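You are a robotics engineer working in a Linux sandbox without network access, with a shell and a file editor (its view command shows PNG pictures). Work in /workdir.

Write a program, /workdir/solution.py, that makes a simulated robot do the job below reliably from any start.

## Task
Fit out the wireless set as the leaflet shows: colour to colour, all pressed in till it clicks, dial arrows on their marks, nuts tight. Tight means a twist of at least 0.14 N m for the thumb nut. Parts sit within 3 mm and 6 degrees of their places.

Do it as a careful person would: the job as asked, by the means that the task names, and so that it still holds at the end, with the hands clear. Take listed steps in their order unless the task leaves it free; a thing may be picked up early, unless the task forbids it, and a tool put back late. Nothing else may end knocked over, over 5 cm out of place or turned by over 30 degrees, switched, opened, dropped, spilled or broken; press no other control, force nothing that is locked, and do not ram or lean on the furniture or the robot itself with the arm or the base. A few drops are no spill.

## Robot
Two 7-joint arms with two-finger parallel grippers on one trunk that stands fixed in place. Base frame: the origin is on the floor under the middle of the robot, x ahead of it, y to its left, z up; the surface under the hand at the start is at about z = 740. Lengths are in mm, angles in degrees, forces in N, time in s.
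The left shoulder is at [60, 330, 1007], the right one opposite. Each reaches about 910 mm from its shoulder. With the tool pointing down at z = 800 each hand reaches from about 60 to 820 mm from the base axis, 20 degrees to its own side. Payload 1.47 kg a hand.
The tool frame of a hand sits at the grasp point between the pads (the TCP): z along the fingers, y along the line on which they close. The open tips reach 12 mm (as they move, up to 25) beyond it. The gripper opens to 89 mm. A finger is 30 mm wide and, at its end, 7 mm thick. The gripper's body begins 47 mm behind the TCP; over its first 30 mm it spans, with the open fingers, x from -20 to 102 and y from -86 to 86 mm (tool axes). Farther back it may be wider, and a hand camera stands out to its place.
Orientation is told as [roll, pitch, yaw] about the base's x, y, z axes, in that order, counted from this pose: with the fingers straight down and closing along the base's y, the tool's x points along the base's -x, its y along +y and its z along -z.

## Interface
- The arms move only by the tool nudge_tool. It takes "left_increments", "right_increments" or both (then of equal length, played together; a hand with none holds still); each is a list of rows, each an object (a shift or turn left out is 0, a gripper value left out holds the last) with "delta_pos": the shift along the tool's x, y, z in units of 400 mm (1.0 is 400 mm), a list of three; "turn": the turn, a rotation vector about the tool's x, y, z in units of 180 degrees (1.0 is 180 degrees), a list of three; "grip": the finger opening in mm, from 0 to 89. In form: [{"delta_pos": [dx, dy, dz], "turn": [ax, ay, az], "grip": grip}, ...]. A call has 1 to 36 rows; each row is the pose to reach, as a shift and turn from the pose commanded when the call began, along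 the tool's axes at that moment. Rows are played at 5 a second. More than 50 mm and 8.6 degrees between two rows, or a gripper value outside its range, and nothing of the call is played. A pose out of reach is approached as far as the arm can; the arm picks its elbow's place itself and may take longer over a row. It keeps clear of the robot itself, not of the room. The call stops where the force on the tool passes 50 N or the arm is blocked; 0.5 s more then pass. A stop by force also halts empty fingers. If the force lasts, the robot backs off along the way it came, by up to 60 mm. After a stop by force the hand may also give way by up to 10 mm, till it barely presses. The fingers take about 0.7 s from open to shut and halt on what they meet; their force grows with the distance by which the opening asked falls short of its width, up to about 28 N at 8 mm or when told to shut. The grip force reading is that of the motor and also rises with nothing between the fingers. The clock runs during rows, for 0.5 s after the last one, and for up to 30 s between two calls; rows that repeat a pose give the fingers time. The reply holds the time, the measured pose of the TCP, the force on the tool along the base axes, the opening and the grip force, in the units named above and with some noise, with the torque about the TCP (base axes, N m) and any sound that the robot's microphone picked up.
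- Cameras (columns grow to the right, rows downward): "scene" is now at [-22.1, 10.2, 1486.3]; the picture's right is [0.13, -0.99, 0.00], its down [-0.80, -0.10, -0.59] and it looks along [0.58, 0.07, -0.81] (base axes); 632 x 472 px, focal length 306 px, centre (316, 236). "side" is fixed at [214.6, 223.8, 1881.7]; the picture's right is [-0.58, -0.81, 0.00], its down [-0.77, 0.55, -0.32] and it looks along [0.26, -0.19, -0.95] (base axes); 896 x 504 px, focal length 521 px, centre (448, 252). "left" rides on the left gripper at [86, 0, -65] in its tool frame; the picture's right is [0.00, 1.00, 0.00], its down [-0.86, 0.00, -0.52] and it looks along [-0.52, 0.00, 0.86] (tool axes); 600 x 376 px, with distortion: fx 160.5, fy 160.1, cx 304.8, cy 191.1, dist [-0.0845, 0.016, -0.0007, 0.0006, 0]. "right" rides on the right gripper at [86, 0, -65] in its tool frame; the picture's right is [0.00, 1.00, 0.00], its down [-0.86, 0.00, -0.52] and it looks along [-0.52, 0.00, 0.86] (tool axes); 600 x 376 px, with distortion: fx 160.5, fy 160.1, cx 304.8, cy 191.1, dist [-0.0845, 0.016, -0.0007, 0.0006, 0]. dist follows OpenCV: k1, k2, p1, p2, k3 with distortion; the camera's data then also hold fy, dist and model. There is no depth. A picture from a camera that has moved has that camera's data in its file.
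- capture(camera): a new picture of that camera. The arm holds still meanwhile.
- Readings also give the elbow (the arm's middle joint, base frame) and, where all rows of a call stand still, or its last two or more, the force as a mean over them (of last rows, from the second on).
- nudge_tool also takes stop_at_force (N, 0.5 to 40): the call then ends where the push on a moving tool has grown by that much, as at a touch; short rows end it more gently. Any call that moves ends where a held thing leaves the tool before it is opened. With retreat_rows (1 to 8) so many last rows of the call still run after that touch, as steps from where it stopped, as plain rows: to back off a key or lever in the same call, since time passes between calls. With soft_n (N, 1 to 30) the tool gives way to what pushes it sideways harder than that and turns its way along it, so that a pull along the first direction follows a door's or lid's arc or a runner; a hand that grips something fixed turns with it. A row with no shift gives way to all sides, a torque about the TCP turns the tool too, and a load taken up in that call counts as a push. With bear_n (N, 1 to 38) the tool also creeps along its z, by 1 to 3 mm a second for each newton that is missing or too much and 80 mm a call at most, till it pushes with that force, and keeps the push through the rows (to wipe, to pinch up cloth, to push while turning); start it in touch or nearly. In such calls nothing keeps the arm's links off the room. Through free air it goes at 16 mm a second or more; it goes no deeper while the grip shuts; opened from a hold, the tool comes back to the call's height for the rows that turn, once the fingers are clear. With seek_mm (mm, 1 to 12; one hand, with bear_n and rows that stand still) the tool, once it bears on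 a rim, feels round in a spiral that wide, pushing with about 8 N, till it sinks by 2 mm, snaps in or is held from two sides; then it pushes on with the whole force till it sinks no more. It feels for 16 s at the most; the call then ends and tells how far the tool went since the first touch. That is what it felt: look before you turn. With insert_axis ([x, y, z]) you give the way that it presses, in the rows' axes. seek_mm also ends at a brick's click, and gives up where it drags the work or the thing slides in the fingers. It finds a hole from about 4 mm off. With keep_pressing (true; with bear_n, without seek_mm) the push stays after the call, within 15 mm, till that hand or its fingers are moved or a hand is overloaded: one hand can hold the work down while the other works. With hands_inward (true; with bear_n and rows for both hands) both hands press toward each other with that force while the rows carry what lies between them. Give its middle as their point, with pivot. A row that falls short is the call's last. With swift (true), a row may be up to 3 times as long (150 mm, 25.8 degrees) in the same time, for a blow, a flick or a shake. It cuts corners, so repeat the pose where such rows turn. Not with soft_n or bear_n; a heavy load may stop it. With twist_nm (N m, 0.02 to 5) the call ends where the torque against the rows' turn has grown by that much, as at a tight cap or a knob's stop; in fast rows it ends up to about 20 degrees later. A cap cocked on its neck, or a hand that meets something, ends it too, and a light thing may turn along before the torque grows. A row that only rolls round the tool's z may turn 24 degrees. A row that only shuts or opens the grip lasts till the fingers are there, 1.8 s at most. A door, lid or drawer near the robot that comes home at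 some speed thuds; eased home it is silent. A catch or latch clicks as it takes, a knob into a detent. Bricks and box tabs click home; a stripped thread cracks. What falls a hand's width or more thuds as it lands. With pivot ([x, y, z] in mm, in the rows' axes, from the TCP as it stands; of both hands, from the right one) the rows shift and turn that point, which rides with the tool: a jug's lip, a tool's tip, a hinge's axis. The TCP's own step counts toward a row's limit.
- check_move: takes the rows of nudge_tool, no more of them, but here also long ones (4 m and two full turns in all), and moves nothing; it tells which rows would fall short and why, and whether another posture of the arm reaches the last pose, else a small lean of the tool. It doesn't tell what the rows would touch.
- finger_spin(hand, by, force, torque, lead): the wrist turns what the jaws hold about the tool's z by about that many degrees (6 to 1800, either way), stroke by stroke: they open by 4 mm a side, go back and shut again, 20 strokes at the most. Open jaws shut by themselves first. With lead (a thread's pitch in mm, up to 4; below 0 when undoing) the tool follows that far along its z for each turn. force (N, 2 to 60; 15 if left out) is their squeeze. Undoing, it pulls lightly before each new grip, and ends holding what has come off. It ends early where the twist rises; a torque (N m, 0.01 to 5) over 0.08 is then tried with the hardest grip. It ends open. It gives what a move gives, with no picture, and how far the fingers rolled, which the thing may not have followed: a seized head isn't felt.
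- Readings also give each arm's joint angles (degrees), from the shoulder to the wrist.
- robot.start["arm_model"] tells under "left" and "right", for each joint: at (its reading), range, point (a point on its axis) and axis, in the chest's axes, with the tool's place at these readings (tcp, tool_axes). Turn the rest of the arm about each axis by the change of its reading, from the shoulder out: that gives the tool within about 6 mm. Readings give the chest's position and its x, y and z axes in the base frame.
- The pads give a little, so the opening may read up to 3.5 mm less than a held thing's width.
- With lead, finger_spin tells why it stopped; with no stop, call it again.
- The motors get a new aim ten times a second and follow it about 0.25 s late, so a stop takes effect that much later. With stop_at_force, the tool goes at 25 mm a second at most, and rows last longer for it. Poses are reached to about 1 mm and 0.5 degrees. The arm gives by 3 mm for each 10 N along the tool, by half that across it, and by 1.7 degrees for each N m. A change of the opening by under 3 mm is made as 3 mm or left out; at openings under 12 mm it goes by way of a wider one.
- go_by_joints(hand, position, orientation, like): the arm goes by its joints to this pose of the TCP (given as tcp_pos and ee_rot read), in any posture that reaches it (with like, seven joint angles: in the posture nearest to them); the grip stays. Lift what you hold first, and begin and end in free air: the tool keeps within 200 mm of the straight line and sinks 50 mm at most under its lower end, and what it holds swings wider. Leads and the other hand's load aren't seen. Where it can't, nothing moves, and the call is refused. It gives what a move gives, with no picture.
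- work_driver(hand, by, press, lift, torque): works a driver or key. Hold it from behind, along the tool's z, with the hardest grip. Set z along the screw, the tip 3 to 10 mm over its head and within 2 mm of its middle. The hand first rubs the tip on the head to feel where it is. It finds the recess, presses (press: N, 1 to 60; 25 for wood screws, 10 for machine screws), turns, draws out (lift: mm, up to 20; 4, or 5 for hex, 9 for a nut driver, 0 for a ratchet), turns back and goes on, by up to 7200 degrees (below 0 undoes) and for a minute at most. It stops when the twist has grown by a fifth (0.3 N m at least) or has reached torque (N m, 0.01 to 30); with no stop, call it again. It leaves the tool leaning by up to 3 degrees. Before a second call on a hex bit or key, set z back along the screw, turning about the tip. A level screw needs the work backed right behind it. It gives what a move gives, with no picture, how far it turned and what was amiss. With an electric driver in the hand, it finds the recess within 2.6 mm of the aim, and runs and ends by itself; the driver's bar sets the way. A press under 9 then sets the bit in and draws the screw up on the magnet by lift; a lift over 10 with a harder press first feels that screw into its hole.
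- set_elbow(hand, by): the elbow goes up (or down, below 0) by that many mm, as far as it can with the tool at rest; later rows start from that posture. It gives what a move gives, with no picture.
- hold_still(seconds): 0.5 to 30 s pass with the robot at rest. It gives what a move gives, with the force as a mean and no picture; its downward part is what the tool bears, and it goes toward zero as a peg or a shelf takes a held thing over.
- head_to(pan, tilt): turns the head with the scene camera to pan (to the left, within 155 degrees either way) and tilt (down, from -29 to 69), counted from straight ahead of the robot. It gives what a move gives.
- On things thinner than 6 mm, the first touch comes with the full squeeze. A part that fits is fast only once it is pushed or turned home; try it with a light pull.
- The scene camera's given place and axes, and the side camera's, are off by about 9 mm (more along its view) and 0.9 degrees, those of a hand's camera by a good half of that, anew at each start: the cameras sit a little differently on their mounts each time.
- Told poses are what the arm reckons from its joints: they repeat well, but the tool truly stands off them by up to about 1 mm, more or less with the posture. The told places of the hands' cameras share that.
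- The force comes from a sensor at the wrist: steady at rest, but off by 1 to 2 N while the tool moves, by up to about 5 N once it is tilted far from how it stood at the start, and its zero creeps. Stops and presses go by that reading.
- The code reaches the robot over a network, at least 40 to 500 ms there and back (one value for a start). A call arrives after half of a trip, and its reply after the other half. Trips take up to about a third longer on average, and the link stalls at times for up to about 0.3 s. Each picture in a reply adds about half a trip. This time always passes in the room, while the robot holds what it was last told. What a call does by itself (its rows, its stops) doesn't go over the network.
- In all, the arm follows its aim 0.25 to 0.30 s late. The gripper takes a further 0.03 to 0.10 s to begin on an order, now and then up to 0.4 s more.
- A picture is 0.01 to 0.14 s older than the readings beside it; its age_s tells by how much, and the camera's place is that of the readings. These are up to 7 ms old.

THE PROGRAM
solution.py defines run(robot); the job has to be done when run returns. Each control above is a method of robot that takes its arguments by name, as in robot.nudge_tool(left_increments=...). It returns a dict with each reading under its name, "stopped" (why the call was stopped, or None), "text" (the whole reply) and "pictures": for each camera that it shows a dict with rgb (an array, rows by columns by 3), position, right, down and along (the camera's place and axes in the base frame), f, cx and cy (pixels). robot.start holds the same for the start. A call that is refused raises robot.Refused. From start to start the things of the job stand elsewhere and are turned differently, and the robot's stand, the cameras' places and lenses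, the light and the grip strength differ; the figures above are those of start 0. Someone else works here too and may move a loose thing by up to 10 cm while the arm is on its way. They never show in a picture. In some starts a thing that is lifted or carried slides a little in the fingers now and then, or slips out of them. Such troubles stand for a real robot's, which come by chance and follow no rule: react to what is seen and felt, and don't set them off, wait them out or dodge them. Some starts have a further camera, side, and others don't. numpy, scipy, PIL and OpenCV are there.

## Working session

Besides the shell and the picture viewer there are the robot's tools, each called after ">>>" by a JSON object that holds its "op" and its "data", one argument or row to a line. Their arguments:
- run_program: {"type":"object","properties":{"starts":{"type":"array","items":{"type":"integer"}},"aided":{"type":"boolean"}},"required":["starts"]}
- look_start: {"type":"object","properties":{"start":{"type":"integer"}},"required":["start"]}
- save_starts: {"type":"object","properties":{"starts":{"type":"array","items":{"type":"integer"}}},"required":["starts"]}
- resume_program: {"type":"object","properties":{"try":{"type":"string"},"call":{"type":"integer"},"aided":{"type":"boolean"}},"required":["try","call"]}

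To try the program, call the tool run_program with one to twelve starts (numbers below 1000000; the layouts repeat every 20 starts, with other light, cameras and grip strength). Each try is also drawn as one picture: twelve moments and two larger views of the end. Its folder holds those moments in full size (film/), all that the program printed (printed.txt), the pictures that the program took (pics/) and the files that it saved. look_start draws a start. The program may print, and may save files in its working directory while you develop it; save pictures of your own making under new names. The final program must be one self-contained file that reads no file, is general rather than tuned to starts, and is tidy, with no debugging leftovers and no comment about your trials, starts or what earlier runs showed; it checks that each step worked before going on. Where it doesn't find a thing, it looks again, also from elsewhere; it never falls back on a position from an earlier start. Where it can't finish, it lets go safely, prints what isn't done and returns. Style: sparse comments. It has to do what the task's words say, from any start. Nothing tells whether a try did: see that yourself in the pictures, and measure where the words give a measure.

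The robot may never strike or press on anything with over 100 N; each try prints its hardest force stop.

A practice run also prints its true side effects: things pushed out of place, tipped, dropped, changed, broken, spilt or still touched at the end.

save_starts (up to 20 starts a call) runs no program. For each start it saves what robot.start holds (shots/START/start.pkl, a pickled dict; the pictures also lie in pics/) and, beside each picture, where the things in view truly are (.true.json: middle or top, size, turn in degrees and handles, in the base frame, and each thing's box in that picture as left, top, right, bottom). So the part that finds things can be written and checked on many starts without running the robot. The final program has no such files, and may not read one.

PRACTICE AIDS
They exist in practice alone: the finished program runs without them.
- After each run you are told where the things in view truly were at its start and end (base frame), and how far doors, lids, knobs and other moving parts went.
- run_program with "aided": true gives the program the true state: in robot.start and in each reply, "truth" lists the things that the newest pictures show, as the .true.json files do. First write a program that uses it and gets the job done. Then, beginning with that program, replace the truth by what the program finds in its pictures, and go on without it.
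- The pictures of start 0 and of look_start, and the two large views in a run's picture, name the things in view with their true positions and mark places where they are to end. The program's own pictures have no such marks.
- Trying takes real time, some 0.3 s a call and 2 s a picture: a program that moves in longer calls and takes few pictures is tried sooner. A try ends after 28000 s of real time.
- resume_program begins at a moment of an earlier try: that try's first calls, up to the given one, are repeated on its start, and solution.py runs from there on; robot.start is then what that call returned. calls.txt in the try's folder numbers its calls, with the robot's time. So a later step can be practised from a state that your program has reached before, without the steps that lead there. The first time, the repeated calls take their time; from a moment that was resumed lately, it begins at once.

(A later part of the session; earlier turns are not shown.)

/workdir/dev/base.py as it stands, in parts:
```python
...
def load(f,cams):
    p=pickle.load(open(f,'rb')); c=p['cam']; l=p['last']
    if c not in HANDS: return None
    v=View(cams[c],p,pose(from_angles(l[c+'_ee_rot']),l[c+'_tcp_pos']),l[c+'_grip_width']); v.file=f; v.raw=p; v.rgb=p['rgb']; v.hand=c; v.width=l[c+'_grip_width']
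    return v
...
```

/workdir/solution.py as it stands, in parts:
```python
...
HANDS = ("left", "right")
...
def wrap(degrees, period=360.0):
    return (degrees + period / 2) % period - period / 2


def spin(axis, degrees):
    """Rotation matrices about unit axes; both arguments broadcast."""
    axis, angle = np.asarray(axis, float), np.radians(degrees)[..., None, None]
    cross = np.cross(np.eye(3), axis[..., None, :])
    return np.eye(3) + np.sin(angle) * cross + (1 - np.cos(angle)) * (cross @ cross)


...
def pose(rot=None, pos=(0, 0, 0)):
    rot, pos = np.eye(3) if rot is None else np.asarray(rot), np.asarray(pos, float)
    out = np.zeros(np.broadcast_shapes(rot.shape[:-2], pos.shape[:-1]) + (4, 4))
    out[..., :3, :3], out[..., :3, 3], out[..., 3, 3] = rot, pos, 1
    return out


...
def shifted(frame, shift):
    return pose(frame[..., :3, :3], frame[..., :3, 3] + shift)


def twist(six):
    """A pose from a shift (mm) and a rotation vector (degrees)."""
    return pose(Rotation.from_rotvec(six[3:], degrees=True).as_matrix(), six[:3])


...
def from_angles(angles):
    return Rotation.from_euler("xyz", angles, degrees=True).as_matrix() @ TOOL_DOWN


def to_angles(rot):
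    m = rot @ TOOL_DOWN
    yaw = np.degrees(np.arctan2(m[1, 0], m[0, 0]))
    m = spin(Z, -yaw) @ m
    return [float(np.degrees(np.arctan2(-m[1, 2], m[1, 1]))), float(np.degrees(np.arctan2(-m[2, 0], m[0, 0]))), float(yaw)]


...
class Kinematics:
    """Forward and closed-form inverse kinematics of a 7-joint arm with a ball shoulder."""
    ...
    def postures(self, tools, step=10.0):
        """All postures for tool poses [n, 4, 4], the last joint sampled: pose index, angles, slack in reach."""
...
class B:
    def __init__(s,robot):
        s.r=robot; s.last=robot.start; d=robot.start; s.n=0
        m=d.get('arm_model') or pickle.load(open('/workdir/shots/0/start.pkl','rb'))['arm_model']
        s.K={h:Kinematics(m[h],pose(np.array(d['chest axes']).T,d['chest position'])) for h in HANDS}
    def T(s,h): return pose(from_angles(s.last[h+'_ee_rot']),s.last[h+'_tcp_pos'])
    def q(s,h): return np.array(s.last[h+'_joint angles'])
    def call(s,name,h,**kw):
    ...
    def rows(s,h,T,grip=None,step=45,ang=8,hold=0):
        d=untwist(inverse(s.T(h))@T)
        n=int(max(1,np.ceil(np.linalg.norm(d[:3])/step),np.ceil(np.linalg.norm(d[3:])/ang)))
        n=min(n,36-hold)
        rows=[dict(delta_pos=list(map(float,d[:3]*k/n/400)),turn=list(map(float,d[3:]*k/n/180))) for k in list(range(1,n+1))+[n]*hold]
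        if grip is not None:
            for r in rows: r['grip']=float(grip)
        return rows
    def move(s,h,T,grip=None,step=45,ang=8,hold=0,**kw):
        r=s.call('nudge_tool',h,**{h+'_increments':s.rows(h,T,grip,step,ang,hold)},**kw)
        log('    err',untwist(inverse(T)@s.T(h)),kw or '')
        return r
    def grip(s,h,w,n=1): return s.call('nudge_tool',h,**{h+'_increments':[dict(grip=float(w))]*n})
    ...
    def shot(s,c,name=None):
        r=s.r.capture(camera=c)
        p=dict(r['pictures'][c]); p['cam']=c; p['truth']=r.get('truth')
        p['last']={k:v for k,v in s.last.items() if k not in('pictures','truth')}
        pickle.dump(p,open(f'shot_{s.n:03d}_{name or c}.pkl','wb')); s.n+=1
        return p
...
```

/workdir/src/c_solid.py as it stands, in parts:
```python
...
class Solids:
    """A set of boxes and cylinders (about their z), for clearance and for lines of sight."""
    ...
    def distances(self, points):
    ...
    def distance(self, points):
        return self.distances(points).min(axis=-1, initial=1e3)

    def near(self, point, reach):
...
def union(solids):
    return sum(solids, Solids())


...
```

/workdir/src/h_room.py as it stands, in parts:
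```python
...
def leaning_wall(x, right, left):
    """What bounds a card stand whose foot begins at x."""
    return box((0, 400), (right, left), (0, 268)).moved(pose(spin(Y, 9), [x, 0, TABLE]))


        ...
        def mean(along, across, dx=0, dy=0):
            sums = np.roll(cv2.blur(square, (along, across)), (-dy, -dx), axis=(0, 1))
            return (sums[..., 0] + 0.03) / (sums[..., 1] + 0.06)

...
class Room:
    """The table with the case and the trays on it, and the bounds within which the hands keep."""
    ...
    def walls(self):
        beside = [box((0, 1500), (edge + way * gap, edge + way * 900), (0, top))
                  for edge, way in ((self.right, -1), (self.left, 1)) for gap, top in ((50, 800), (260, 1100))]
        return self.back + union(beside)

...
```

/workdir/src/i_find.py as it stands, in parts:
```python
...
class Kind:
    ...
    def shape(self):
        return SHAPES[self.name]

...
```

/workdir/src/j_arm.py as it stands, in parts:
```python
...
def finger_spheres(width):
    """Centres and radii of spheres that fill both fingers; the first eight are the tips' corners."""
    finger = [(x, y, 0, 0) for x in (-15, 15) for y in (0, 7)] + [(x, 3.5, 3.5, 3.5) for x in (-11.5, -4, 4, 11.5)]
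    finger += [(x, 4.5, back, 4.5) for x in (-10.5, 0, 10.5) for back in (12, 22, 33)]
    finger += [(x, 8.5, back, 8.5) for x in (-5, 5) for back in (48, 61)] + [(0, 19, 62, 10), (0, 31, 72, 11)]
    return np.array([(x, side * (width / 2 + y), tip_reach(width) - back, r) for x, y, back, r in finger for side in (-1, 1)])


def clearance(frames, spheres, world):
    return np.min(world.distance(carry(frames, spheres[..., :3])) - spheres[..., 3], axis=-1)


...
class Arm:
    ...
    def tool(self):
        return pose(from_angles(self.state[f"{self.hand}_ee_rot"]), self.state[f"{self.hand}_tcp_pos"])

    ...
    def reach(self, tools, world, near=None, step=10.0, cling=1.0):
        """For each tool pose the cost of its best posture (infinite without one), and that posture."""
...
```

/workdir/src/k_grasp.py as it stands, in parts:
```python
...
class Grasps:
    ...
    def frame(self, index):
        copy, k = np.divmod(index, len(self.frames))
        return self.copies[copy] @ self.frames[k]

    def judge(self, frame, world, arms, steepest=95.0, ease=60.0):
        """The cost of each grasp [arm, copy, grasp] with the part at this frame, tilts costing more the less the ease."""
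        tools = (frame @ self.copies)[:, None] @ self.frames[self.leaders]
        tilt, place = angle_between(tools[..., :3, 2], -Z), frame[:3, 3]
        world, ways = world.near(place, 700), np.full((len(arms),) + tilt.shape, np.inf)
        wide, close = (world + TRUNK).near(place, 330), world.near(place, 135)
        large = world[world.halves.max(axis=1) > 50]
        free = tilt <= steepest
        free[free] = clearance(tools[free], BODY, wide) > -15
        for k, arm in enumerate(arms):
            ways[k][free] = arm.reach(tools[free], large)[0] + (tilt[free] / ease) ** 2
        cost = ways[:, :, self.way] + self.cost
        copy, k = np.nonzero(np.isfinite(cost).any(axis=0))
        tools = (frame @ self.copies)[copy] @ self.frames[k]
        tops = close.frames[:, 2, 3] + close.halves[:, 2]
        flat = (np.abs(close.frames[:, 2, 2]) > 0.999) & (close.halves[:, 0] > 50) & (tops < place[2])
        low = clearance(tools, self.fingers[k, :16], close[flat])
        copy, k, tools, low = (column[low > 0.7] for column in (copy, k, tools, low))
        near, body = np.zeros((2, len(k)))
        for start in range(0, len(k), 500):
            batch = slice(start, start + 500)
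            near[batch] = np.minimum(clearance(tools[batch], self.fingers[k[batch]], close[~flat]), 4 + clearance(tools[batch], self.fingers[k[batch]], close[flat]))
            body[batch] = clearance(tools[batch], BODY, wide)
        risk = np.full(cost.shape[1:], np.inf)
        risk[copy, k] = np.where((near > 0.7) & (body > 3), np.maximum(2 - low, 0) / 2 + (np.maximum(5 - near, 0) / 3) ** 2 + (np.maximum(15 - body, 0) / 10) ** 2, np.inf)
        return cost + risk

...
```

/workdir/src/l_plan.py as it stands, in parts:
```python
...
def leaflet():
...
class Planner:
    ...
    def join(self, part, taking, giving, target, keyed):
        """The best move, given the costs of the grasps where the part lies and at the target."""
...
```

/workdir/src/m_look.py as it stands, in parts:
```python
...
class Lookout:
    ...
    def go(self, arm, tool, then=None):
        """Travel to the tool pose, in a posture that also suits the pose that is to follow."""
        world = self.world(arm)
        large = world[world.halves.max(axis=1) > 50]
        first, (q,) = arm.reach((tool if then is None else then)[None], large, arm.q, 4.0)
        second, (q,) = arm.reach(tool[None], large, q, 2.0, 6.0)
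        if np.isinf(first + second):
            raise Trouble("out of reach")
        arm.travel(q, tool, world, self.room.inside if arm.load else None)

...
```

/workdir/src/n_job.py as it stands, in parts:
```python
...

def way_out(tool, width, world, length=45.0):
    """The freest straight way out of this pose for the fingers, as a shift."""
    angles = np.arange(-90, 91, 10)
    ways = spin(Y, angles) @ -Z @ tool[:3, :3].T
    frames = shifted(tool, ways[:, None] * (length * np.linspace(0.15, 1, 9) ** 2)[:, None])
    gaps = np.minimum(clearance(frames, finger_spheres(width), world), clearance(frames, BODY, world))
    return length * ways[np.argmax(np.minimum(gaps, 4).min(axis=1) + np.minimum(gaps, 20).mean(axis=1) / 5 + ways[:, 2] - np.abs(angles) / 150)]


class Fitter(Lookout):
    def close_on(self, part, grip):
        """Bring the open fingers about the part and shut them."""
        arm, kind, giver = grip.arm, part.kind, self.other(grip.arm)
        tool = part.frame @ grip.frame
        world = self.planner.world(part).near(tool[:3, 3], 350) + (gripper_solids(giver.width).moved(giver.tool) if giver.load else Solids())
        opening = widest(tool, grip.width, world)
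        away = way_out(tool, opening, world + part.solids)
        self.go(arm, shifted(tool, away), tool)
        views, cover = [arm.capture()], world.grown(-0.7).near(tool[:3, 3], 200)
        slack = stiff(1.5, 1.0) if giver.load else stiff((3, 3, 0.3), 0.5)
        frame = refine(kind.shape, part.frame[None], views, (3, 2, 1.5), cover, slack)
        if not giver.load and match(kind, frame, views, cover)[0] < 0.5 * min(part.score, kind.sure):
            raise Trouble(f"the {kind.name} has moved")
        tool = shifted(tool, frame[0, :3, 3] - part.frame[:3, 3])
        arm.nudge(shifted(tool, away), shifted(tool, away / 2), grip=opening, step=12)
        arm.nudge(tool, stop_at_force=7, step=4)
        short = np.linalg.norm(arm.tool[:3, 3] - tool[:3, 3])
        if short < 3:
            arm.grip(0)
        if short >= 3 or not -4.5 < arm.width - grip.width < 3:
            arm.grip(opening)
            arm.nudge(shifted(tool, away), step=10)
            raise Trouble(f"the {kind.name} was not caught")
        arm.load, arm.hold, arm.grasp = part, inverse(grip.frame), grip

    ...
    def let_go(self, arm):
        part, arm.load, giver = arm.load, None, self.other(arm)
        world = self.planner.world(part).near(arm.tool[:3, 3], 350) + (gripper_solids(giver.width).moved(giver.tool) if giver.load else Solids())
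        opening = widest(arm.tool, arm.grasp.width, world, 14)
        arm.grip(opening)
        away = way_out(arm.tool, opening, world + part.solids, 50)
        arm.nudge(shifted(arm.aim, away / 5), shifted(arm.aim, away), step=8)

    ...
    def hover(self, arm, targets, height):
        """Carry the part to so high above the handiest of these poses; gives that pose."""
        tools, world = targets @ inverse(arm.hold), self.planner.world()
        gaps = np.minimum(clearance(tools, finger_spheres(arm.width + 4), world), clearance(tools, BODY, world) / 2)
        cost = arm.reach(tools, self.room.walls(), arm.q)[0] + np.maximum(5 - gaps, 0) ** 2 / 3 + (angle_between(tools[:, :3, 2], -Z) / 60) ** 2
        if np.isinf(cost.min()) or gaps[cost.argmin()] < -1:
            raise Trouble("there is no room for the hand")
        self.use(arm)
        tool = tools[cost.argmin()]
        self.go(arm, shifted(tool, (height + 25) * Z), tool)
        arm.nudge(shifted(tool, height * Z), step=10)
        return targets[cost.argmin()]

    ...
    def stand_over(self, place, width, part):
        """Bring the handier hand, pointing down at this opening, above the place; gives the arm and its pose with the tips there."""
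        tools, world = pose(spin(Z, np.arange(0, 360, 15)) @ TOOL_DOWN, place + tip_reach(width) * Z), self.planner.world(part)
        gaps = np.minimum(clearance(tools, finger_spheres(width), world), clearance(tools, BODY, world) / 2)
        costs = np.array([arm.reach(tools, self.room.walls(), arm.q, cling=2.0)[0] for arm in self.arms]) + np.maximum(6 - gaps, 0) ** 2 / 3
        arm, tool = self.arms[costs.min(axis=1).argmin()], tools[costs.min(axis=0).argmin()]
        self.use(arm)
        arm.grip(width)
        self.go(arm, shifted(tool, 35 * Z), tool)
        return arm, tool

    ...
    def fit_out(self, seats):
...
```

```bash
cd /workdir; cat > dev/wrap.py <<'E'


# ================================================================ DEV WRAPPER
import os, pickle, time, traceback, functools, copy
np.set_printoptions(precision=1, suppress=True, linewidth=200)
LOG = open('log.txt', 'w'); EVENTS = []; DEPTH = [0]; STATE = {'n': 0, 't': 0, 'truth': [], 'job': None}
def log(*a): print(' ' * DEPTH[0] + ' '.join(map(str, a)), file=LOG, flush=True)
def claim(n=40):
    for k in range(n):
        try: os.close(os.open(f'/tmp/claim_{k}', os.O_CREAT | os.O_EXCL)); return k
        except FileExistsError: pass
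    return 0
class Proxy:
    def __init__(s, r): s.r = r; s.start = r.start; s.Refused = r.Refused
    def __getattr__(s, name):
        def f(**kw):
            t = time.time(); STATE['n'] += 1
            try: r = getattr(s.r, name)(**kw)
            except s.r.Refused as e:
                log('REFUSED', name, e); raise
            if r.get('truth'): STATE['truth'] = r['truth']
            if name == 'capture': return r
            STATE['t'] = r['time']
            h = kw.get('hand') or ('left' if 'left_increments' in kw else 'right')
            extra = [l[:110] for l in r['text'].split('\n') if not l.startswith(('left_', 'right_', 'time', 'chest', 'head pan', 'stopped', 'truth')) and 'joints allow' not in l]
            opts = {k: v for k, v in kw.items() if k in ('stop_at_force', 'bear_n', 'seek_mm', 'twist_nm', 'by')}
            log(f"#{STATE['n']} {name[:5]} {h[0]} t={r['time']:.0f}", np.array(r[h + '_tcp_pos']), np.round(r[h + '_ee_rot']), 'F', np.array(r[h + '_contact_force']), 'g', r[h + '_grip_width'],
                opts or '', (r['stopped'] or '')[:90], extra or '', '%.0fs' % (time.time() - t))
            return r
        return f
def fr(f):
    if f is None: return 'None'
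    return f"{f[:3, 3]} z{(f[:3, 2] * 100).round().astype(int)} x{np.degrees(np.arctan2(f[1, 0], f[0, 0])):.0f}"
def truth_of(part):
    if part.frame is None: return ''
    c = [t for t in STATE['truth'] if 'centre' in t and part.kind.name in t['name']]
    if not c: return ''
    t = min(c, key=lambda t: np.linalg.norm(t['centre'] - part.frame[:3, 3]))
    return f"| T-off {np.array(t['centre']) - part.frame[:3, 3]} " + ' '.join(f'{k}={t[k]}' for k in t if k in ('turn', 'tilt', 'turn_deg', 'tilt_deg', 'yaw'))
def brief(x):
    if isinstance(x, Part): return f'<{x.kind.name} {fr(x.frame)} s={x.score:.2f} {truth_of(x)}>'
    if isinstance(x, Arm): return x.hand + (' ' + brief(x.load) if x.load else '')
    if isinstance(x, Seat): return f'seat {x.kind.name}'
    if isinstance(x, Grip): return f'grip {x.arm.hand} w{x.width:.0f} {fr(x.frame)}'
    if isinstance(x, Move): return f'move {x.cost:.1f} {[brief(g) for g in x.grips]} -> {fr(x.target)} {"SEAT" if x.seat else "REST"}'
    if isinstance(x, View): return f'v{x.n}'
    if isinstance(x, Kind): return x.name
    if isinstance(x, np.ndarray): return fr(x) if x.shape == (4, 4) else str(x) if x.size < 5 else f'arr{x.shape}'
    if isinstance(x, (list, tuple)): return '[' + ' '.join(map(brief, x[:5])) + ']'
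    if isinstance(x, float): return f'{x:.2f}'
    if isinstance(x, Solids): return ''
    return str(x)[:60]
def plain(x):
    if isinstance(x, Part): return ('part', x.kind.name, x.frame, x.score, x.seat is not None)
    if isinstance(x, Arm): return ('arm', x.hand, x.tool, x.width, x.hold, plain(x.load), x.q)
    if isinstance(x, View): return ('view', x.n)
    if isinstance(x, Seat): return ('seat', x.kind.name, x.frame)
    if isinstance(x, Kind): return ('kind', x.name)
    if isinstance(x, Grip): return ('grip', x.arm.hand, x.frame, x.width)
    if isinstance(x, Move): return ('move', x.cost, plain(x.grips), x.target, x.seat is not None)
    if isinstance(x, (list, tuple)): return [plain(y) for y in x]
    if isinstance(x, Solids): return None
    return x
def dump():
    j = STATE['job']
    if j and j.room:
        r = j.room; sol = lambda s: (s.frames, s.halves, s.rounded)
        pickle.dump(dict(events=EVENTS, views=VIEWS, cams={a.hand: (a.camera.mount, a.camera.steel) for a in j.arms},
                         room=dict(case=r.case, trays=r.trays, extras=sol(r.extras), back=sol(r.back), near=r.near, far=r.far, left=r.left, right=r.right),
                         start={k: v for k, v in j.arms[0].robot.start.items() if k != 'pictures'}), open('events.pkl', 'wb'))
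def traced(owner, name, after=True):
    f = getattr(owner, name) if owner else globals()[name]
    @functools.wraps(f)
    def g(*a, **k):
        args = a[1:] if owner else a
        if owner in (Fitter, Lookout): STATE['job'] = a[0]
        before = [brief(x) for x in args]; log('>', name, *before); DEPTH[0] += 1; c = time.process_time()
        ev = dict(name=name, n0=STATE['n'], args=plain(args), parts=plain(STATE['job'].parts) if STATE['job'] else None); EVENTS.append(ev)
        try:
            r = f(*a, **k)
        except Trouble as e:
            DEPTH[0] -= 1; log('!', name, 'TROUBLE', e); ev.update(n1=STATE['n'], trouble=str(e)); dump(); raise
        DEPTH[0] -= 1; ev.update(n1=STATE['n'], after=plain(args), result=plain(r), truth=STATE['truth'])
        if after: log('<', name, '' if r is None else brief(r), *[brief(x) for x, b in zip(args, before) if brief(x) != b], 'cpu %.1f' % (time.process_time() - c))
        if name in ('advance', 'survey'): dump()
        return r
    setattr(owner, name, g) if owner else globals().__setitem__(name, g)
VIEWS = {}
_capture = Arm.capture
def capture(self):
    v = _capture(self); v.n = STATE['n']; VIEWS[v.n] = (self.hand, v.tool, self.width)
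    off = np.linalg.norm(v.told[:3, 3] - (v.tool @ CAMERA)[:3, 3])
    if off > 0.5: log('camera moved since', round(off, 1))
    return v
Arm.capture = capture
for _n in TRACE_LOOK.split(): traced(Lookout, _n)
for _n in TRACE_FIT.split(): traced(Fitter, _n)
for _n in ('route', 'put_aside', 'in_the_way'): traced(Planner, _n)
traced(None, 'best_spin')
_leaflet, _run = leaflet, run
def run(robot):
    k = claim(); log('BEGIN', k, time.strftime('%X'), os.getcwd())
    try:
        if SUBSETS:
            seats = leaflet(); seats = [seats[i] for i in SUBSETS[k % len(SUBSETS)]]
            Fitter(Proxy(robot)).fit_out(seats)
            print([(s.kind.name, s.done, s.fast) for s in seats])
        else: _run(Proxy(robot))
    except Exception:
        log(traceback.format_exc()); print(traceback.format_exc()[-500:])
    dump()
    import resource
    log('END', time.strftime('%X'), 'cpu %.0f' % time.process_time(), 'rss', resource.getrusage(resource.RUSAGE_SELF).ru_maxrss // 1024, 't', STATE['t'])
E
cat > dev/trace.py <<'E'


TRACE_LOOK = 'survey sweep find inspect size_up seek_near'
TRACE_FIT = 'advance close_on study_hold let_go hand_over lay_down follow_case insert press_home tighten sits recover'
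E
cat > mk.sh <<'E'
# mk.sh [SUBSETS expr | clean]
cd /workdir; rm -f /tmp/claim_*
cat src/*.py > solution.py
if [ "$1" != clean ]; then (cat dev/trace.py; echo "SUBSETS = ${1:-None}"; cat dev/wrap.py) >> solution.py; fi
python -c "import ast;ast.parse(open('solution.py').read())"; wc -l solution.py
E
cat > dev/fake.py <<'E'
# kinematic dry run with perception stubbed: python dev/fake.py N
exec(open('/workdir/dev/base.py').read())
n=int(sys.argv[1]); os.makedirs(f'/tmp/fake{n}',exist_ok=True); os.chdir(f'/tmp/fake{n}')
exec(open('/workdir/dev/trace.py').read()); SUBSETS=None; exec(compile(open('/workdir/dev/wrap.py').read(),'/workdir/dev/wrap.py','exec'))
ROOM,FOUND=pickle.load(open(f'/workdir/ds/found{n}.pkl','rb'))
class Fake:
    class Refused(Exception): pass
    def __init__(s):
        s.start=pickle.load(open(f'/workdir/shots/{n}/start.pkl','rb')); s.st={k:v for k,v in s.start.items() if k.startswith(HANDS)}; s.t=0
        s.K={h:Kinematics(s.start['arm_model'][h],pose(np.array(s.start['chest axes']).T,s.start['chest position'])) for h in HANDS}
        s.T={h:pose(from_angles(s.st[h+'_ee_rot']),s.st[h+'_tcp_pos']) for h in HANDS}
    def put(s,h,T,q=None):
        q0=np.array(s.st[h+'_joint angles']) if q is None else np.array(q); _,Q,_=s.K[h].postures(T[None],2.)
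        d=np.abs(Q-q0).max(1) if len(Q) else [999]
        if np.min(d)>30: log('FAKE UNREACHED',fr(T),np.min(d)); return False
        s.T[h]=T; s.st[h+'_joint angles']=Q[d.argmin()].tolist(); s.st[h+'_tcp_pos']=T[:3,3].tolist(); s.st[h+'_ee_rot']=to_angles(T[:3,:3]); return True
    def reply(s,text='',stopped=None): return dict(s.st,time=s.t,text=text,stopped=stopped)
    def nudge_tool(s,**kw):
        for h in HANDS:
            rows=kw.get(h+'_increments')
            if not rows: continue
            assert len(rows)<=36,len(rows); T0=s.T[h]; s.t+=len(rows)*.2+.5
            for r in rows:
                if not s.put(h,T0@twist(np.r_[np.array(r.get('delta_pos',[0,0,0]))*400,np.array(r.get('turn',[0,0,0]))*180])): break
                if 'grip' in r: s.st[h+'_grip_width']=r['grip'] if r['grip']>0 else WANT[0]
            if 'bear_n' in kw:
                s.t+=14; s.put(h,shifted(s.T[h],-WANT[1]*Z)); return s.reply('heard: snap' if WANT[2] else '')
        return s.reply()
    def go_by_joints(s,hand,position,orientation,like):
        s.t+=np.abs(np.array(like)-s.st[hand+'_joint angles']).max()/55+1.2; s.put(hand,pose(from_angles(orientation),position),like); return s.reply()
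    def finger_spin(s,hand,**k): s.t+=140; s.put(hand,shifted(s.T[hand],-4*Z)); return s.reply('','torque')
    def capture(s,camera):
        C=s.T[camera]@CAMERA; return dict(pictures={camera:dict(s.start['pictures'][camera],position=C[:3,3],right=C[:3,0],down=C[:3,1],along=C[:3,2])})
WANT=[0,0,0]
_c=Fitter.close_on
def close_on(self,part,grip): WANT[0]=grip.width-1; return _c(self,part,grip)
Fitter.close_on=close_on
_i=Fitter.insert
def insert(self,arm,seat,target): WANT[1]=seat.entry+3; WANT[2]=seat.kind.name not in('nut','knob'); return _i(self,arm,seat,target)
Fitter.insert=insert
spot_case=lambda v:(ROOM.case,.4); find_trays=lambda v,c:ROOM.trays; balance=lambda *a:None
calibrate=lambda v,c,*a:(c,np.ones(50,bool))
def measure(self,v): self.near,self.right,self.left,self.far,self.extras=ROOM.near,ROOM.right,ROOM.left,ROOM.far,ROOM.extras
def measure_back(self,v,c): self.back=union(leaning_wall(f[0,3]-h[0]+3,f[1,3]-h[1]+3,f[1,3]+h[1]-3) for f,h in zip(ROOM.back.frames,ROOM.back.halves))
Room.measure,Room.measure_back=measure,measure_back
def find_parts(parts,*a):
    for p in parts:
        for i,(k,f,s) in enumerate(FOUND):
            if k==p.kind.name: p.frame,p.score=f,s; del FOUND[i]; break
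_refine=refine
def refine(shape,frames,views,*a): _refine(shape,frames,views,*a); return frames
match=lambda k,f,*a:np.full(len(f),.6); polish=lambda k,f,*a:(f[0],.6); fit_at=lambda k,p,pl,*a:(pose(),0); best_spin=lambda k,f,*a:(f,.6)
run(Fake())
E
python dev/fake.py 1; tail -5 /tmp/fake1/log.txt; grep -c . /tmp/fake1/log.txt;  grep -E "TROUBLE|FAKE" /tmp/fake1/log.txt | head
```

```text
Not done: knob
Not done: knob
 < sits True cpu 0.4
< advance  cpu 2.5
#861 go_by l t=1657 [ 550.9   36.1 1011.7] [ 0. -9.  0.] F [0. 0. 0.] g 89.0   [''] 0s
#862 go_by l t=1660 [ 330.  440. 1130.] [-0. -0. 60.] F [0. 0. 0.] g 89.0   [''] 0s
END 11:27:56 cpu 77 rss 253 t 1659.567234613703
1193
  FAKE UNREACHED [459.6 586.1 886.7] z[ 26   0 -97] x-0 64.91544998095998
  FAKE UNREACHED [ 292.9 -324.8  886.7] z[ 26   0 -97] x-0 42.851250488608514
   FAKE UNREACHED [399.7  61.9 979.1] z[ 51  73 -46] x156 42.0835599319409
  FAKE UNREACHED [469.4 175.4 883.4] z[   0    0 -100] x-150 32.25348331594286
  ! close_on TROUBLE no clear way
 ! hand_over TROUBLE no clear way
! advance TROUBLE no clear way
  FAKE UNREACHED [ 406.9 -211.1  799.1] z[  -2   -1 -100] x180 48.015631638453385
  FAKE UNREACHED [ 406.9 -211.1  799.1] z[  -2   -1 -100] x180 32.108767187854
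 ! insert TROUBLE out of reach
```

```bash
cd /workdir; sed -n '44,112p' /tmp/fake1/log.txt | cut -c1-190; grep -B12 -A3 "insert TROUBLE" /tmp/fake1/log.txt | cut -c1-200 | head -40
```

```text
  #71 go_by l t=85 [382.2 153.9 996.6] [   0.   15. -180.] F [0. 0. 0.] g 89.0   [''] 0s
  #72 go_by l t=87 [ 330.  440. 1130.] [ -0.  -0. -90.] F [0. 0. 0.] g 89.0   [''] 0s
  #73 go_by r t=89 [ 381.6 -203.8  819. ] [  -0.   -7. -150.] F [ 0.2 -0.1 -0.1] g 89.0   [''] 0s
  #75 go_by r t=92 [ 389.8 -205.3  819.5] [ -0. -24.  90.] F [ 0.2 -0.1 -0.1] g 89.0   [''] 0s
  #77 go_by r t=96 [ 384.4 -195.9  819.5] [  0. -24. -30.] F [ 0.2 -0.1 -0.1] g 89.0   [''] 0s
  > size_up <link [ 389.8 -199.   766.4] z[  0   0 100] x90 s=0.84 > [v74 v76 v78]
  < size_up True <link [ 389.8 -199.   766.4] z[  0   0 100] x90 s=0.60 > cpu 0.0
 < inspect True <link [ 389.8 -199.   766.4] z[  0   0 100] x90 s=0.60 > cpu 0.9
 > route <link [ 389.8 -199.   766.4] z[  0   0 100] x90 s=0.60 > seat link True
 < route move 0.4 ['grip right w16 [-0.   0.  17.5] z[   0    0 -100] x-0'] -> [549.9   5.7 829.5] z[  0   0 100] x90 SEAT cpu 0.3
 > close_on <link [ 389.8 -199.   766.4] z[  0   0 100] x90 s=0.60 > grip right w16 [-0.   0.  17.5] z[   0    0 -100] x-0
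  #79 go_by r t=98 [ 389.8 -199.   828.9] [ -0.  -0. -90.] F [ 0.2 -0.1 -0.1] g 89.0   [''] 0s
  #81 nudge r t=99 [ 389.8 -199.   806.4] [ -0.  -0. -90.] F [ 0.2 -0.1 -0.1] g 36.0   [''] 0s
  #82 nudge r t=100 [ 389.8 -199.   783.9] [ -0.  -0. -90.] F [ 0.2 -0.1 -0.1] g 36.0 {'stop_at_force': 7}  [''] 0s
  #83 nudge r t=101 [ 389.8 -199.   783.9] [ -0.  -0. -90.] F [ 0.2 -0.1 -0.1] g 15   [''] 0s
 < close_on  cpu 0.1
 #84 nudge r t=102 [ 389.8 -199.   795.9] [ -0.  -0. -90.] F [ 0.2 -0.1 -0.1] g 15   [''] 0s
 #85 nudge r t=104 [ 389.8 -199.   840.9] [ -0.  -0. -90.] F [ 0.2 -0.1 -0.1] g 15   [''] 0s
 > insert right <link [ 389.8 -199.   823.4] z[  0   0 100] x90 s=0.60 > seat link [549.9   5.7 829.5] z[  0   0 100] x90
  #86 go_by r t=106 [549.9   5.7 901. ] [  0.  -0. -90.] F [ 0.2 -0.1 -0.1] g 15   [''] 0s
  #87 nudge r t=107 [549.9   5.7 876. ] [  0.  -0. -90.] F [ 0.2 -0.1 -0.1] g 15   [''] 0s
  > study_hold right <link [549.9   5.7 858.5] z[  0   0 100] x90 s=0.60 > False
  < study_hold v88 cpu 0.0
  > follow_case v88
  < follow_case [544.6 130.6   0. ] z[  0   0 100] x-90 cpu 0.0
  #89 nudge r t=108 [549.9   5.7 867. ] [  0.  -0. -90.] F [ 0.2 -0.1 -0.1] g 15   [''] 0s
  #90 nudge r t=123 [549.9   5.7 847. ] [  0.  -0. -90.] F [ 0.2 -0.1 -0.1] g 15 {'bear_n': 10, 'seek_mm': 3}  ['heard: snap'] 0s
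 < insert True right <link [549.9   5.7 829.5] z[  0   0 100] x90 s=0.60 > cpu 0.1
 > let_go right <link [549.9   5.7 829.5] z[  0   0 100] x90 s=0.60 >
  #91 nudge r t=124 [549.9   5.7 847. ] [  0.  -0. -90.] F [ 0.2 -0.1 -0.1] g 30.0   [''] 0s
  #92 nudge r t=126 [549.9   5.7 897. ] [  0.  -0. -90.] F [ 0.2 -0.1 -0.1] g 30.0   [''] 0s
 < let_go  right cpu 0.1
 > sits <link [549.9   5.7 829.5] z[  0   0 100] x90 s=0.60 > seat link
  #93 nudge r t=126 [549.9   5.7 897. ] [  0.  -0. -90.] F [ 0.2 -0.1 -0.1] g 89.0   [''] 0s
  #94 go_by r t=128 [549.9  -3.9 882.1] [  0.  -7. -90.] F [ 0.2 -0.1 -0.1] g 89.0   [''] 0s
  #96 go_by r t=130 [ 430. -180. 1080.] [  0.   0. 180.] F [ 0.2 -0.1 -0.1] g 89.0   [''] 0s
  #97 go_by r t=132 [553.1   0.3 882.6] [ -0. -24. 120.] F [ 0.2 -0.1 -0.1] g 89.0   [''] 0s
 < sits True <link [549.9   5.7 829.5] z[  0   0 100] x-90 s=0.60 > cpu 0.5
< advance  cpu 2.0
> advance seat nut
 > inspect <nut [568.6 607.8 747.5] z[  0   0 100] x-120 s=0.71 >
  #99 go_by r t=135 [ 330. -440. 1130.] [-0. -0. 30.] F [ 0.2 -0.1 -0.1] g 89.0   [''] 0s
  #100 go_by l t=137 [564.6 600.9 802.1] [  -0.   -7. -120.] F [0. 0. 0.] g 89.0   [''] 0s
  #102 go_by l t=140 [ 430.1  359.9 1080. ] [   0.   -0. -180.] F [0. 0. 0.] g 89.0   [''] 0s
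  #103 go_by l t=142 [568.6 615.7 802.1] [-0. -7. 90.] F [0. 0. 0.] g 89.0   [''] 0s
  #105 go_by l t=144 [541.2 668.  802.1] [  0. -24.  35.] F [0. 0. 0.] g 89.0   [''] 0s
  > size_up <nut [568.6 607.8 747.5] z[  0   0 100] x-120 s=0.71 > [v101 v104 v106]
  < size_up True <nut [568.6 607.8 747.5] z[  0   0 100] x-120 s=0.60 > cpu 0.0
 < inspect True <nut [568.6 607.8 747.5] z[  0   0 100] x-120 s=0.60 > cpu 0.6
 > route <nut [568.6 607.8 747.5] z[  0   0 100] x-120 s=0.60 > seat nut True
 < route move 1.8 ['grip left w22 [-0.   0.  19.4] z[   0    0 -100] x150'] -> [549.8  40.7 839.5] z[  0   0 100] x120 SEAT cpu 0.8
 > close_on <nut [568.6 607.8 747.5] z[  0   0 100] x-120 s=0.60 > grip left w22 [-0.   0.  19.4] z[   0    0 -100] x150
  #107 go_by l t=147 [ 430.1  359.9 1080. ] [  0.  -0. 135.] F [0. 0. 0.] g 89.0   [''] 0s
  #108 go_by l t=150 [575.3 611.7 811.2] [  -0.   -0. -150.] F [0. 0. 0.] g 89.0   [''] 0s
  #110 nudge l t=151 [571.9 609.7 789. ] [  -0.   -0. -150.] F [0. 0. 0.] g 41.7   [''] 0s
  #111 nudge l t=152 [568.6 607.8 766.9] [  -0.   -0. -150.] F [0. 0. 0.] g 41.7 {'stop_at_force': 7}  [''] 0s
  #112 nudge l t=153 [568.6 607.8 766.9] [  -0.   -0. -150.] F [0. 0. 0.] g 20.7   [''] 0s
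 < close_on  cpu 0.3
 #113 nudge l t=154 [568.6 607.8 778.9] [  -0.   -0. -150.] F [0. 0. 0.] g 20.7   [''] 0s
 #114 nudge l t=155 [568.6 607.8 823.9] [  -0.   -0. -150.] F [0. 0. 0.] g 20.7   [''] 0s
 > insert left <nut [568.6 607.8 804.5] z[  0   0 100] x-120 s=0.60 > seat nut [549.8  40.7 839.5] z[  0   0 100] x120
  #115 go_by l t=157 [544.6 469.7 933.8] [   0.   -0. -150.] F [0. 0. 0.] g 20.7   [''] 0s
  #116 go_by l t=159 [549.8  40.7 907.9] [-0.  0. 90.] F [0. 0. 0.] g 20.7   [''] 0s
  #117 nudge l t=160 [549.8  40.7 882.9] [-0.  0. 90.] F [0. 0. 0.] g 20.7   [''] 0s
  > study_hold left <nut [549.8  40.7 863.5] z[  0   0 100] x120 s=0.60 > False
  < study_hold v118 cpu 0.0
  > follow_case v118
  < follow_case [544.6 130.6   0. ] z[  0   0 100] x-90 cpu 0.0
  #119 nudge l t=161 [549.8  40.7 873.9] [-0.  0. 90.] F [0. 0. 0.] g 20.7   [''] 0s
 > route <red coil [ 630.1 -261.1  801.5] z[  0   0 100] x90 s=0.60 > seat red coil True
 < route move 3.2 ['grip right w19 [-0.   6.4 39. ] z[  0 -26 -97] x-90'] -> [549.3 225.7 876.5] z[  0   0 100] x90 SEAT cpu 0.6
 > close_on <red coil [ 630.1 -261.1  801.5] z[  0   0 100] x90 s=0.60 > grip right w19 [-0.   6.4 39. ] z[  0 -26 -97] x-90
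  #541 go_by r t=1148 [ 630.1 -242.9  879.7] [  0.  -9. -90.] F [ 0.2 -0.1 -0.1] g 89.0   [''] 0s
  #542 go_by r t=1151 [ 612.  -261.2  884. ] [   0.   15. -180.] F [ 0.2 -0.1 -0.1] g 89.0   [''] 0s
  #544 nudge r t=1152 [ 617.8 -261.1  862.2] [   0.   15. -180.] F [ 0.2 -0.1 -0.1] g 39.0   [''] 0s
  #545 nudge r t=1153 [ 623.6 -261.1  840.5] [   0.   15. -180.] F [ 0.2 -0.1 -0.1] g 39.0 {'stop_at_force': 7}  [''] 0s
  #546 nudge r t=1154 [ 623.6 -261.1  840.5] [   0.   15. -180.] F [ 0.2 -0.1 -0.1] g 18   [''] 0s
 < close_on  cpu 0.3
 #547 nudge r t=1155 [ 623.6 -261.1  852.5] [   0.   15. -180.] F [ 0.2 -0.1 -0.1] g 18   [''] 0s
 #548 nudge r t=1156 [ 623.6 -261.1  897.5] [   0.   15. -180.] F [ 0.2 -0.1 -0.1] g 18   [''] 0s
 > insert right <red coil [ 630.1 -261.1  858.5] z[  0   0 100] x90 s=0.60 > seat red coil [549.3 225.7 876.5] z[  0   0 100] x90
 ! insert TROUBLE out of reach
! advance TROUBLE out of reach
> recover
 > lay_down right <red coil [ 630.1 -261.1  858.5] z[  0   0 100] x90 s=0.60 > arr(48, 4, 4)
```

```bash
cd /workdir; cat > dev/ed.py <<'E'
def sub(f,a,b):
    f='/workdir/'+(f if '/' in f else __import__('glob').glob(f'/workdir/src/{f}_*.py')[0][9:])
    s=open(f).read(); assert s.count(a)==1,(f,a,s.count(a)); open(f,'w').write(s.replace(a,b))
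def cut(f,a,b,new):
    f='/workdir/'+(f if '/' in f else __import__('glob').glob(f'/workdir/src/{f}_*.py')[0][9:])
    s=open(f).read(); assert s.count(a)==1,(f,a,s.count(a)); i=s.index(a); j=s.index(b,i+1) if b else len(s); open(f,'w').write(s[:i]+new+s[j:])
E
python - <<'E'
exec(open('dev/ed.py').read())
sub('c','''        return self.distances(points).min(axis=-1, initial=1e3)
''','''        flat, size = np.reshape(points, (-1, 3)), 100000 // (len(self.halves) + 1)
        nearest = [self.distances(flat[k:k + size]).min(axis=-1, initial=1e3) for k in range(0, len(flat) + 1, size)]
        return np.concatenate(nearest).reshape(np.shape(points)[:-1])
''')
cut('k','        near, body = np.zeros((2, len(k)))','        risk = ','''        near = np.minimum(clearance(tools, self.fingers[k], close[~flat]), 4 + clearance(tools, self.fingers[k], close[flat]))
        body = clearance(tools, BODY, wide)
''')
sub('k','arm.reach(tools[free], large)','arm.reach(shifted(tools[free], 40 * Z), large)')
sub('n','cost = arm.reach(tools, self.room.walls(), arm.q)[0]','cost = arm.reach(shifted(tools, 40 * Z), self.room.walls(), arm.q)[0]')
sub('n','self.go(arm, shifted(tool, (height + 25) * Z), tool)','self.go(arm, shifted(tool, (height + 15) * Z), tool)')
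sub('n','costs = np.array([arm.reach(tools, self.room.walls()','costs = np.array([arm.reach(shifted(tools, 35 * Z), self.room.walls()')
sub('m','large, arm.q, 4.0)','large, arm.q, 2.5)')
sub('m','large, q, 2.0, 6.0)','large, q, 1.25, 6.0)')
sub('dev/wrap.py',"if not l.startswith(","if l and not l.startswith(")
sub('dev/fake.py',"_,Q,_=s.K[h].postures(T[None],2.)","_,Q,_=s.K[h].postures(T[None],.5)")
E
export OMP_NUM_THREADS=1; (python dev/fake.py 1 >/dev/null & python dev/fake.py 3 > /dev/null; wait); for n in 1 3; do tail -1 /tmp/fake$n/log.txt;  grep -E "TROUBLE|FAKE" /tmp/fake$n/log.txt | grep -v advance | head -12; done
```

```text
END 11:30:07 cpu 52 rss 161 t 1608.3512397818677
  FAKE UNREACHED [459.6 586.1 886.7] z[ 26   0 -97] x-0 50.097247782059924
  FAKE UNREACHED [ 292.9 -324.8  886.7] z[ 26   0 -97] x-0 42.851250488608514
END 11:30:05 cpu 49 rss 158 t 1589.4797079850973
 ! close_on TROUBLE out of reach
 ! close_on TROUBLE out of reach
 ! close_on TROUBLE out of reach
 ! close_on TROUBLE out of reach
 ! close_on TROUBLE out of reach
```

```bash
cd /workdir; python - <<'E'
exec(open('dev/ed.py').read())
cut('n','def way_out(','class Fitter','''def way_out(arm, tool, width, world, length=45.0):
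    """The freest straight way out of this pose for the fingers, as a shift."""
    angles = np.arange(-90, 91, 10)
    ways = spin(Y, angles) @ -Z @ tool[:3, :3].T
    frames = shifted(tool, ways[:, None] * (length * np.linspace(0.15, 1, 9) ** 2)[:, None])
    gaps = np.minimum(clearance(frames, finger_spheres(width), world), clearance(frames, BODY, world))
    merit = np.minimum(gaps, 4).min(axis=1) + np.minimum(gaps, 20).mean(axis=1) / 5 + ways[:, 2] - np.abs(angles) / 150
    return length * ways[np.argmax(merit - np.minimum(arm.reach(frames[:, -1], Solids())[0], 50) / 10)]


''')
sub('n','way_out(tool, opening, world + part.solids)','way_out(arm, tool, opening, world + part.solids)')
sub('n','way_out(arm.tool, opening','way_out(arm, arm.tool, opening')
E
export OMP_NUM_THREADS=1; (python dev/fake.py 4 >/dev/null & python dev/fake.py 3 > /dev/null; wait); for n in 4 3; do tail -1 /tmp/fake$n/log.txt;  grep -E "TROUBLE|FAKE" /tmp/fake$n/log.txt | grep -v advance | head -12; done
bash mk.sh "[[3,4],[6,7],[8,9],[11,13],[14,15],[17,16],[0,1],[4,5],[10,3,6]]"
```

```text
END 11:31:17 cpu 50 rss 159 t 1611.2132472316898
END 11:31:15 cpu 48 rss 159 t 1595.1130371035688
2082 solution.py
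```

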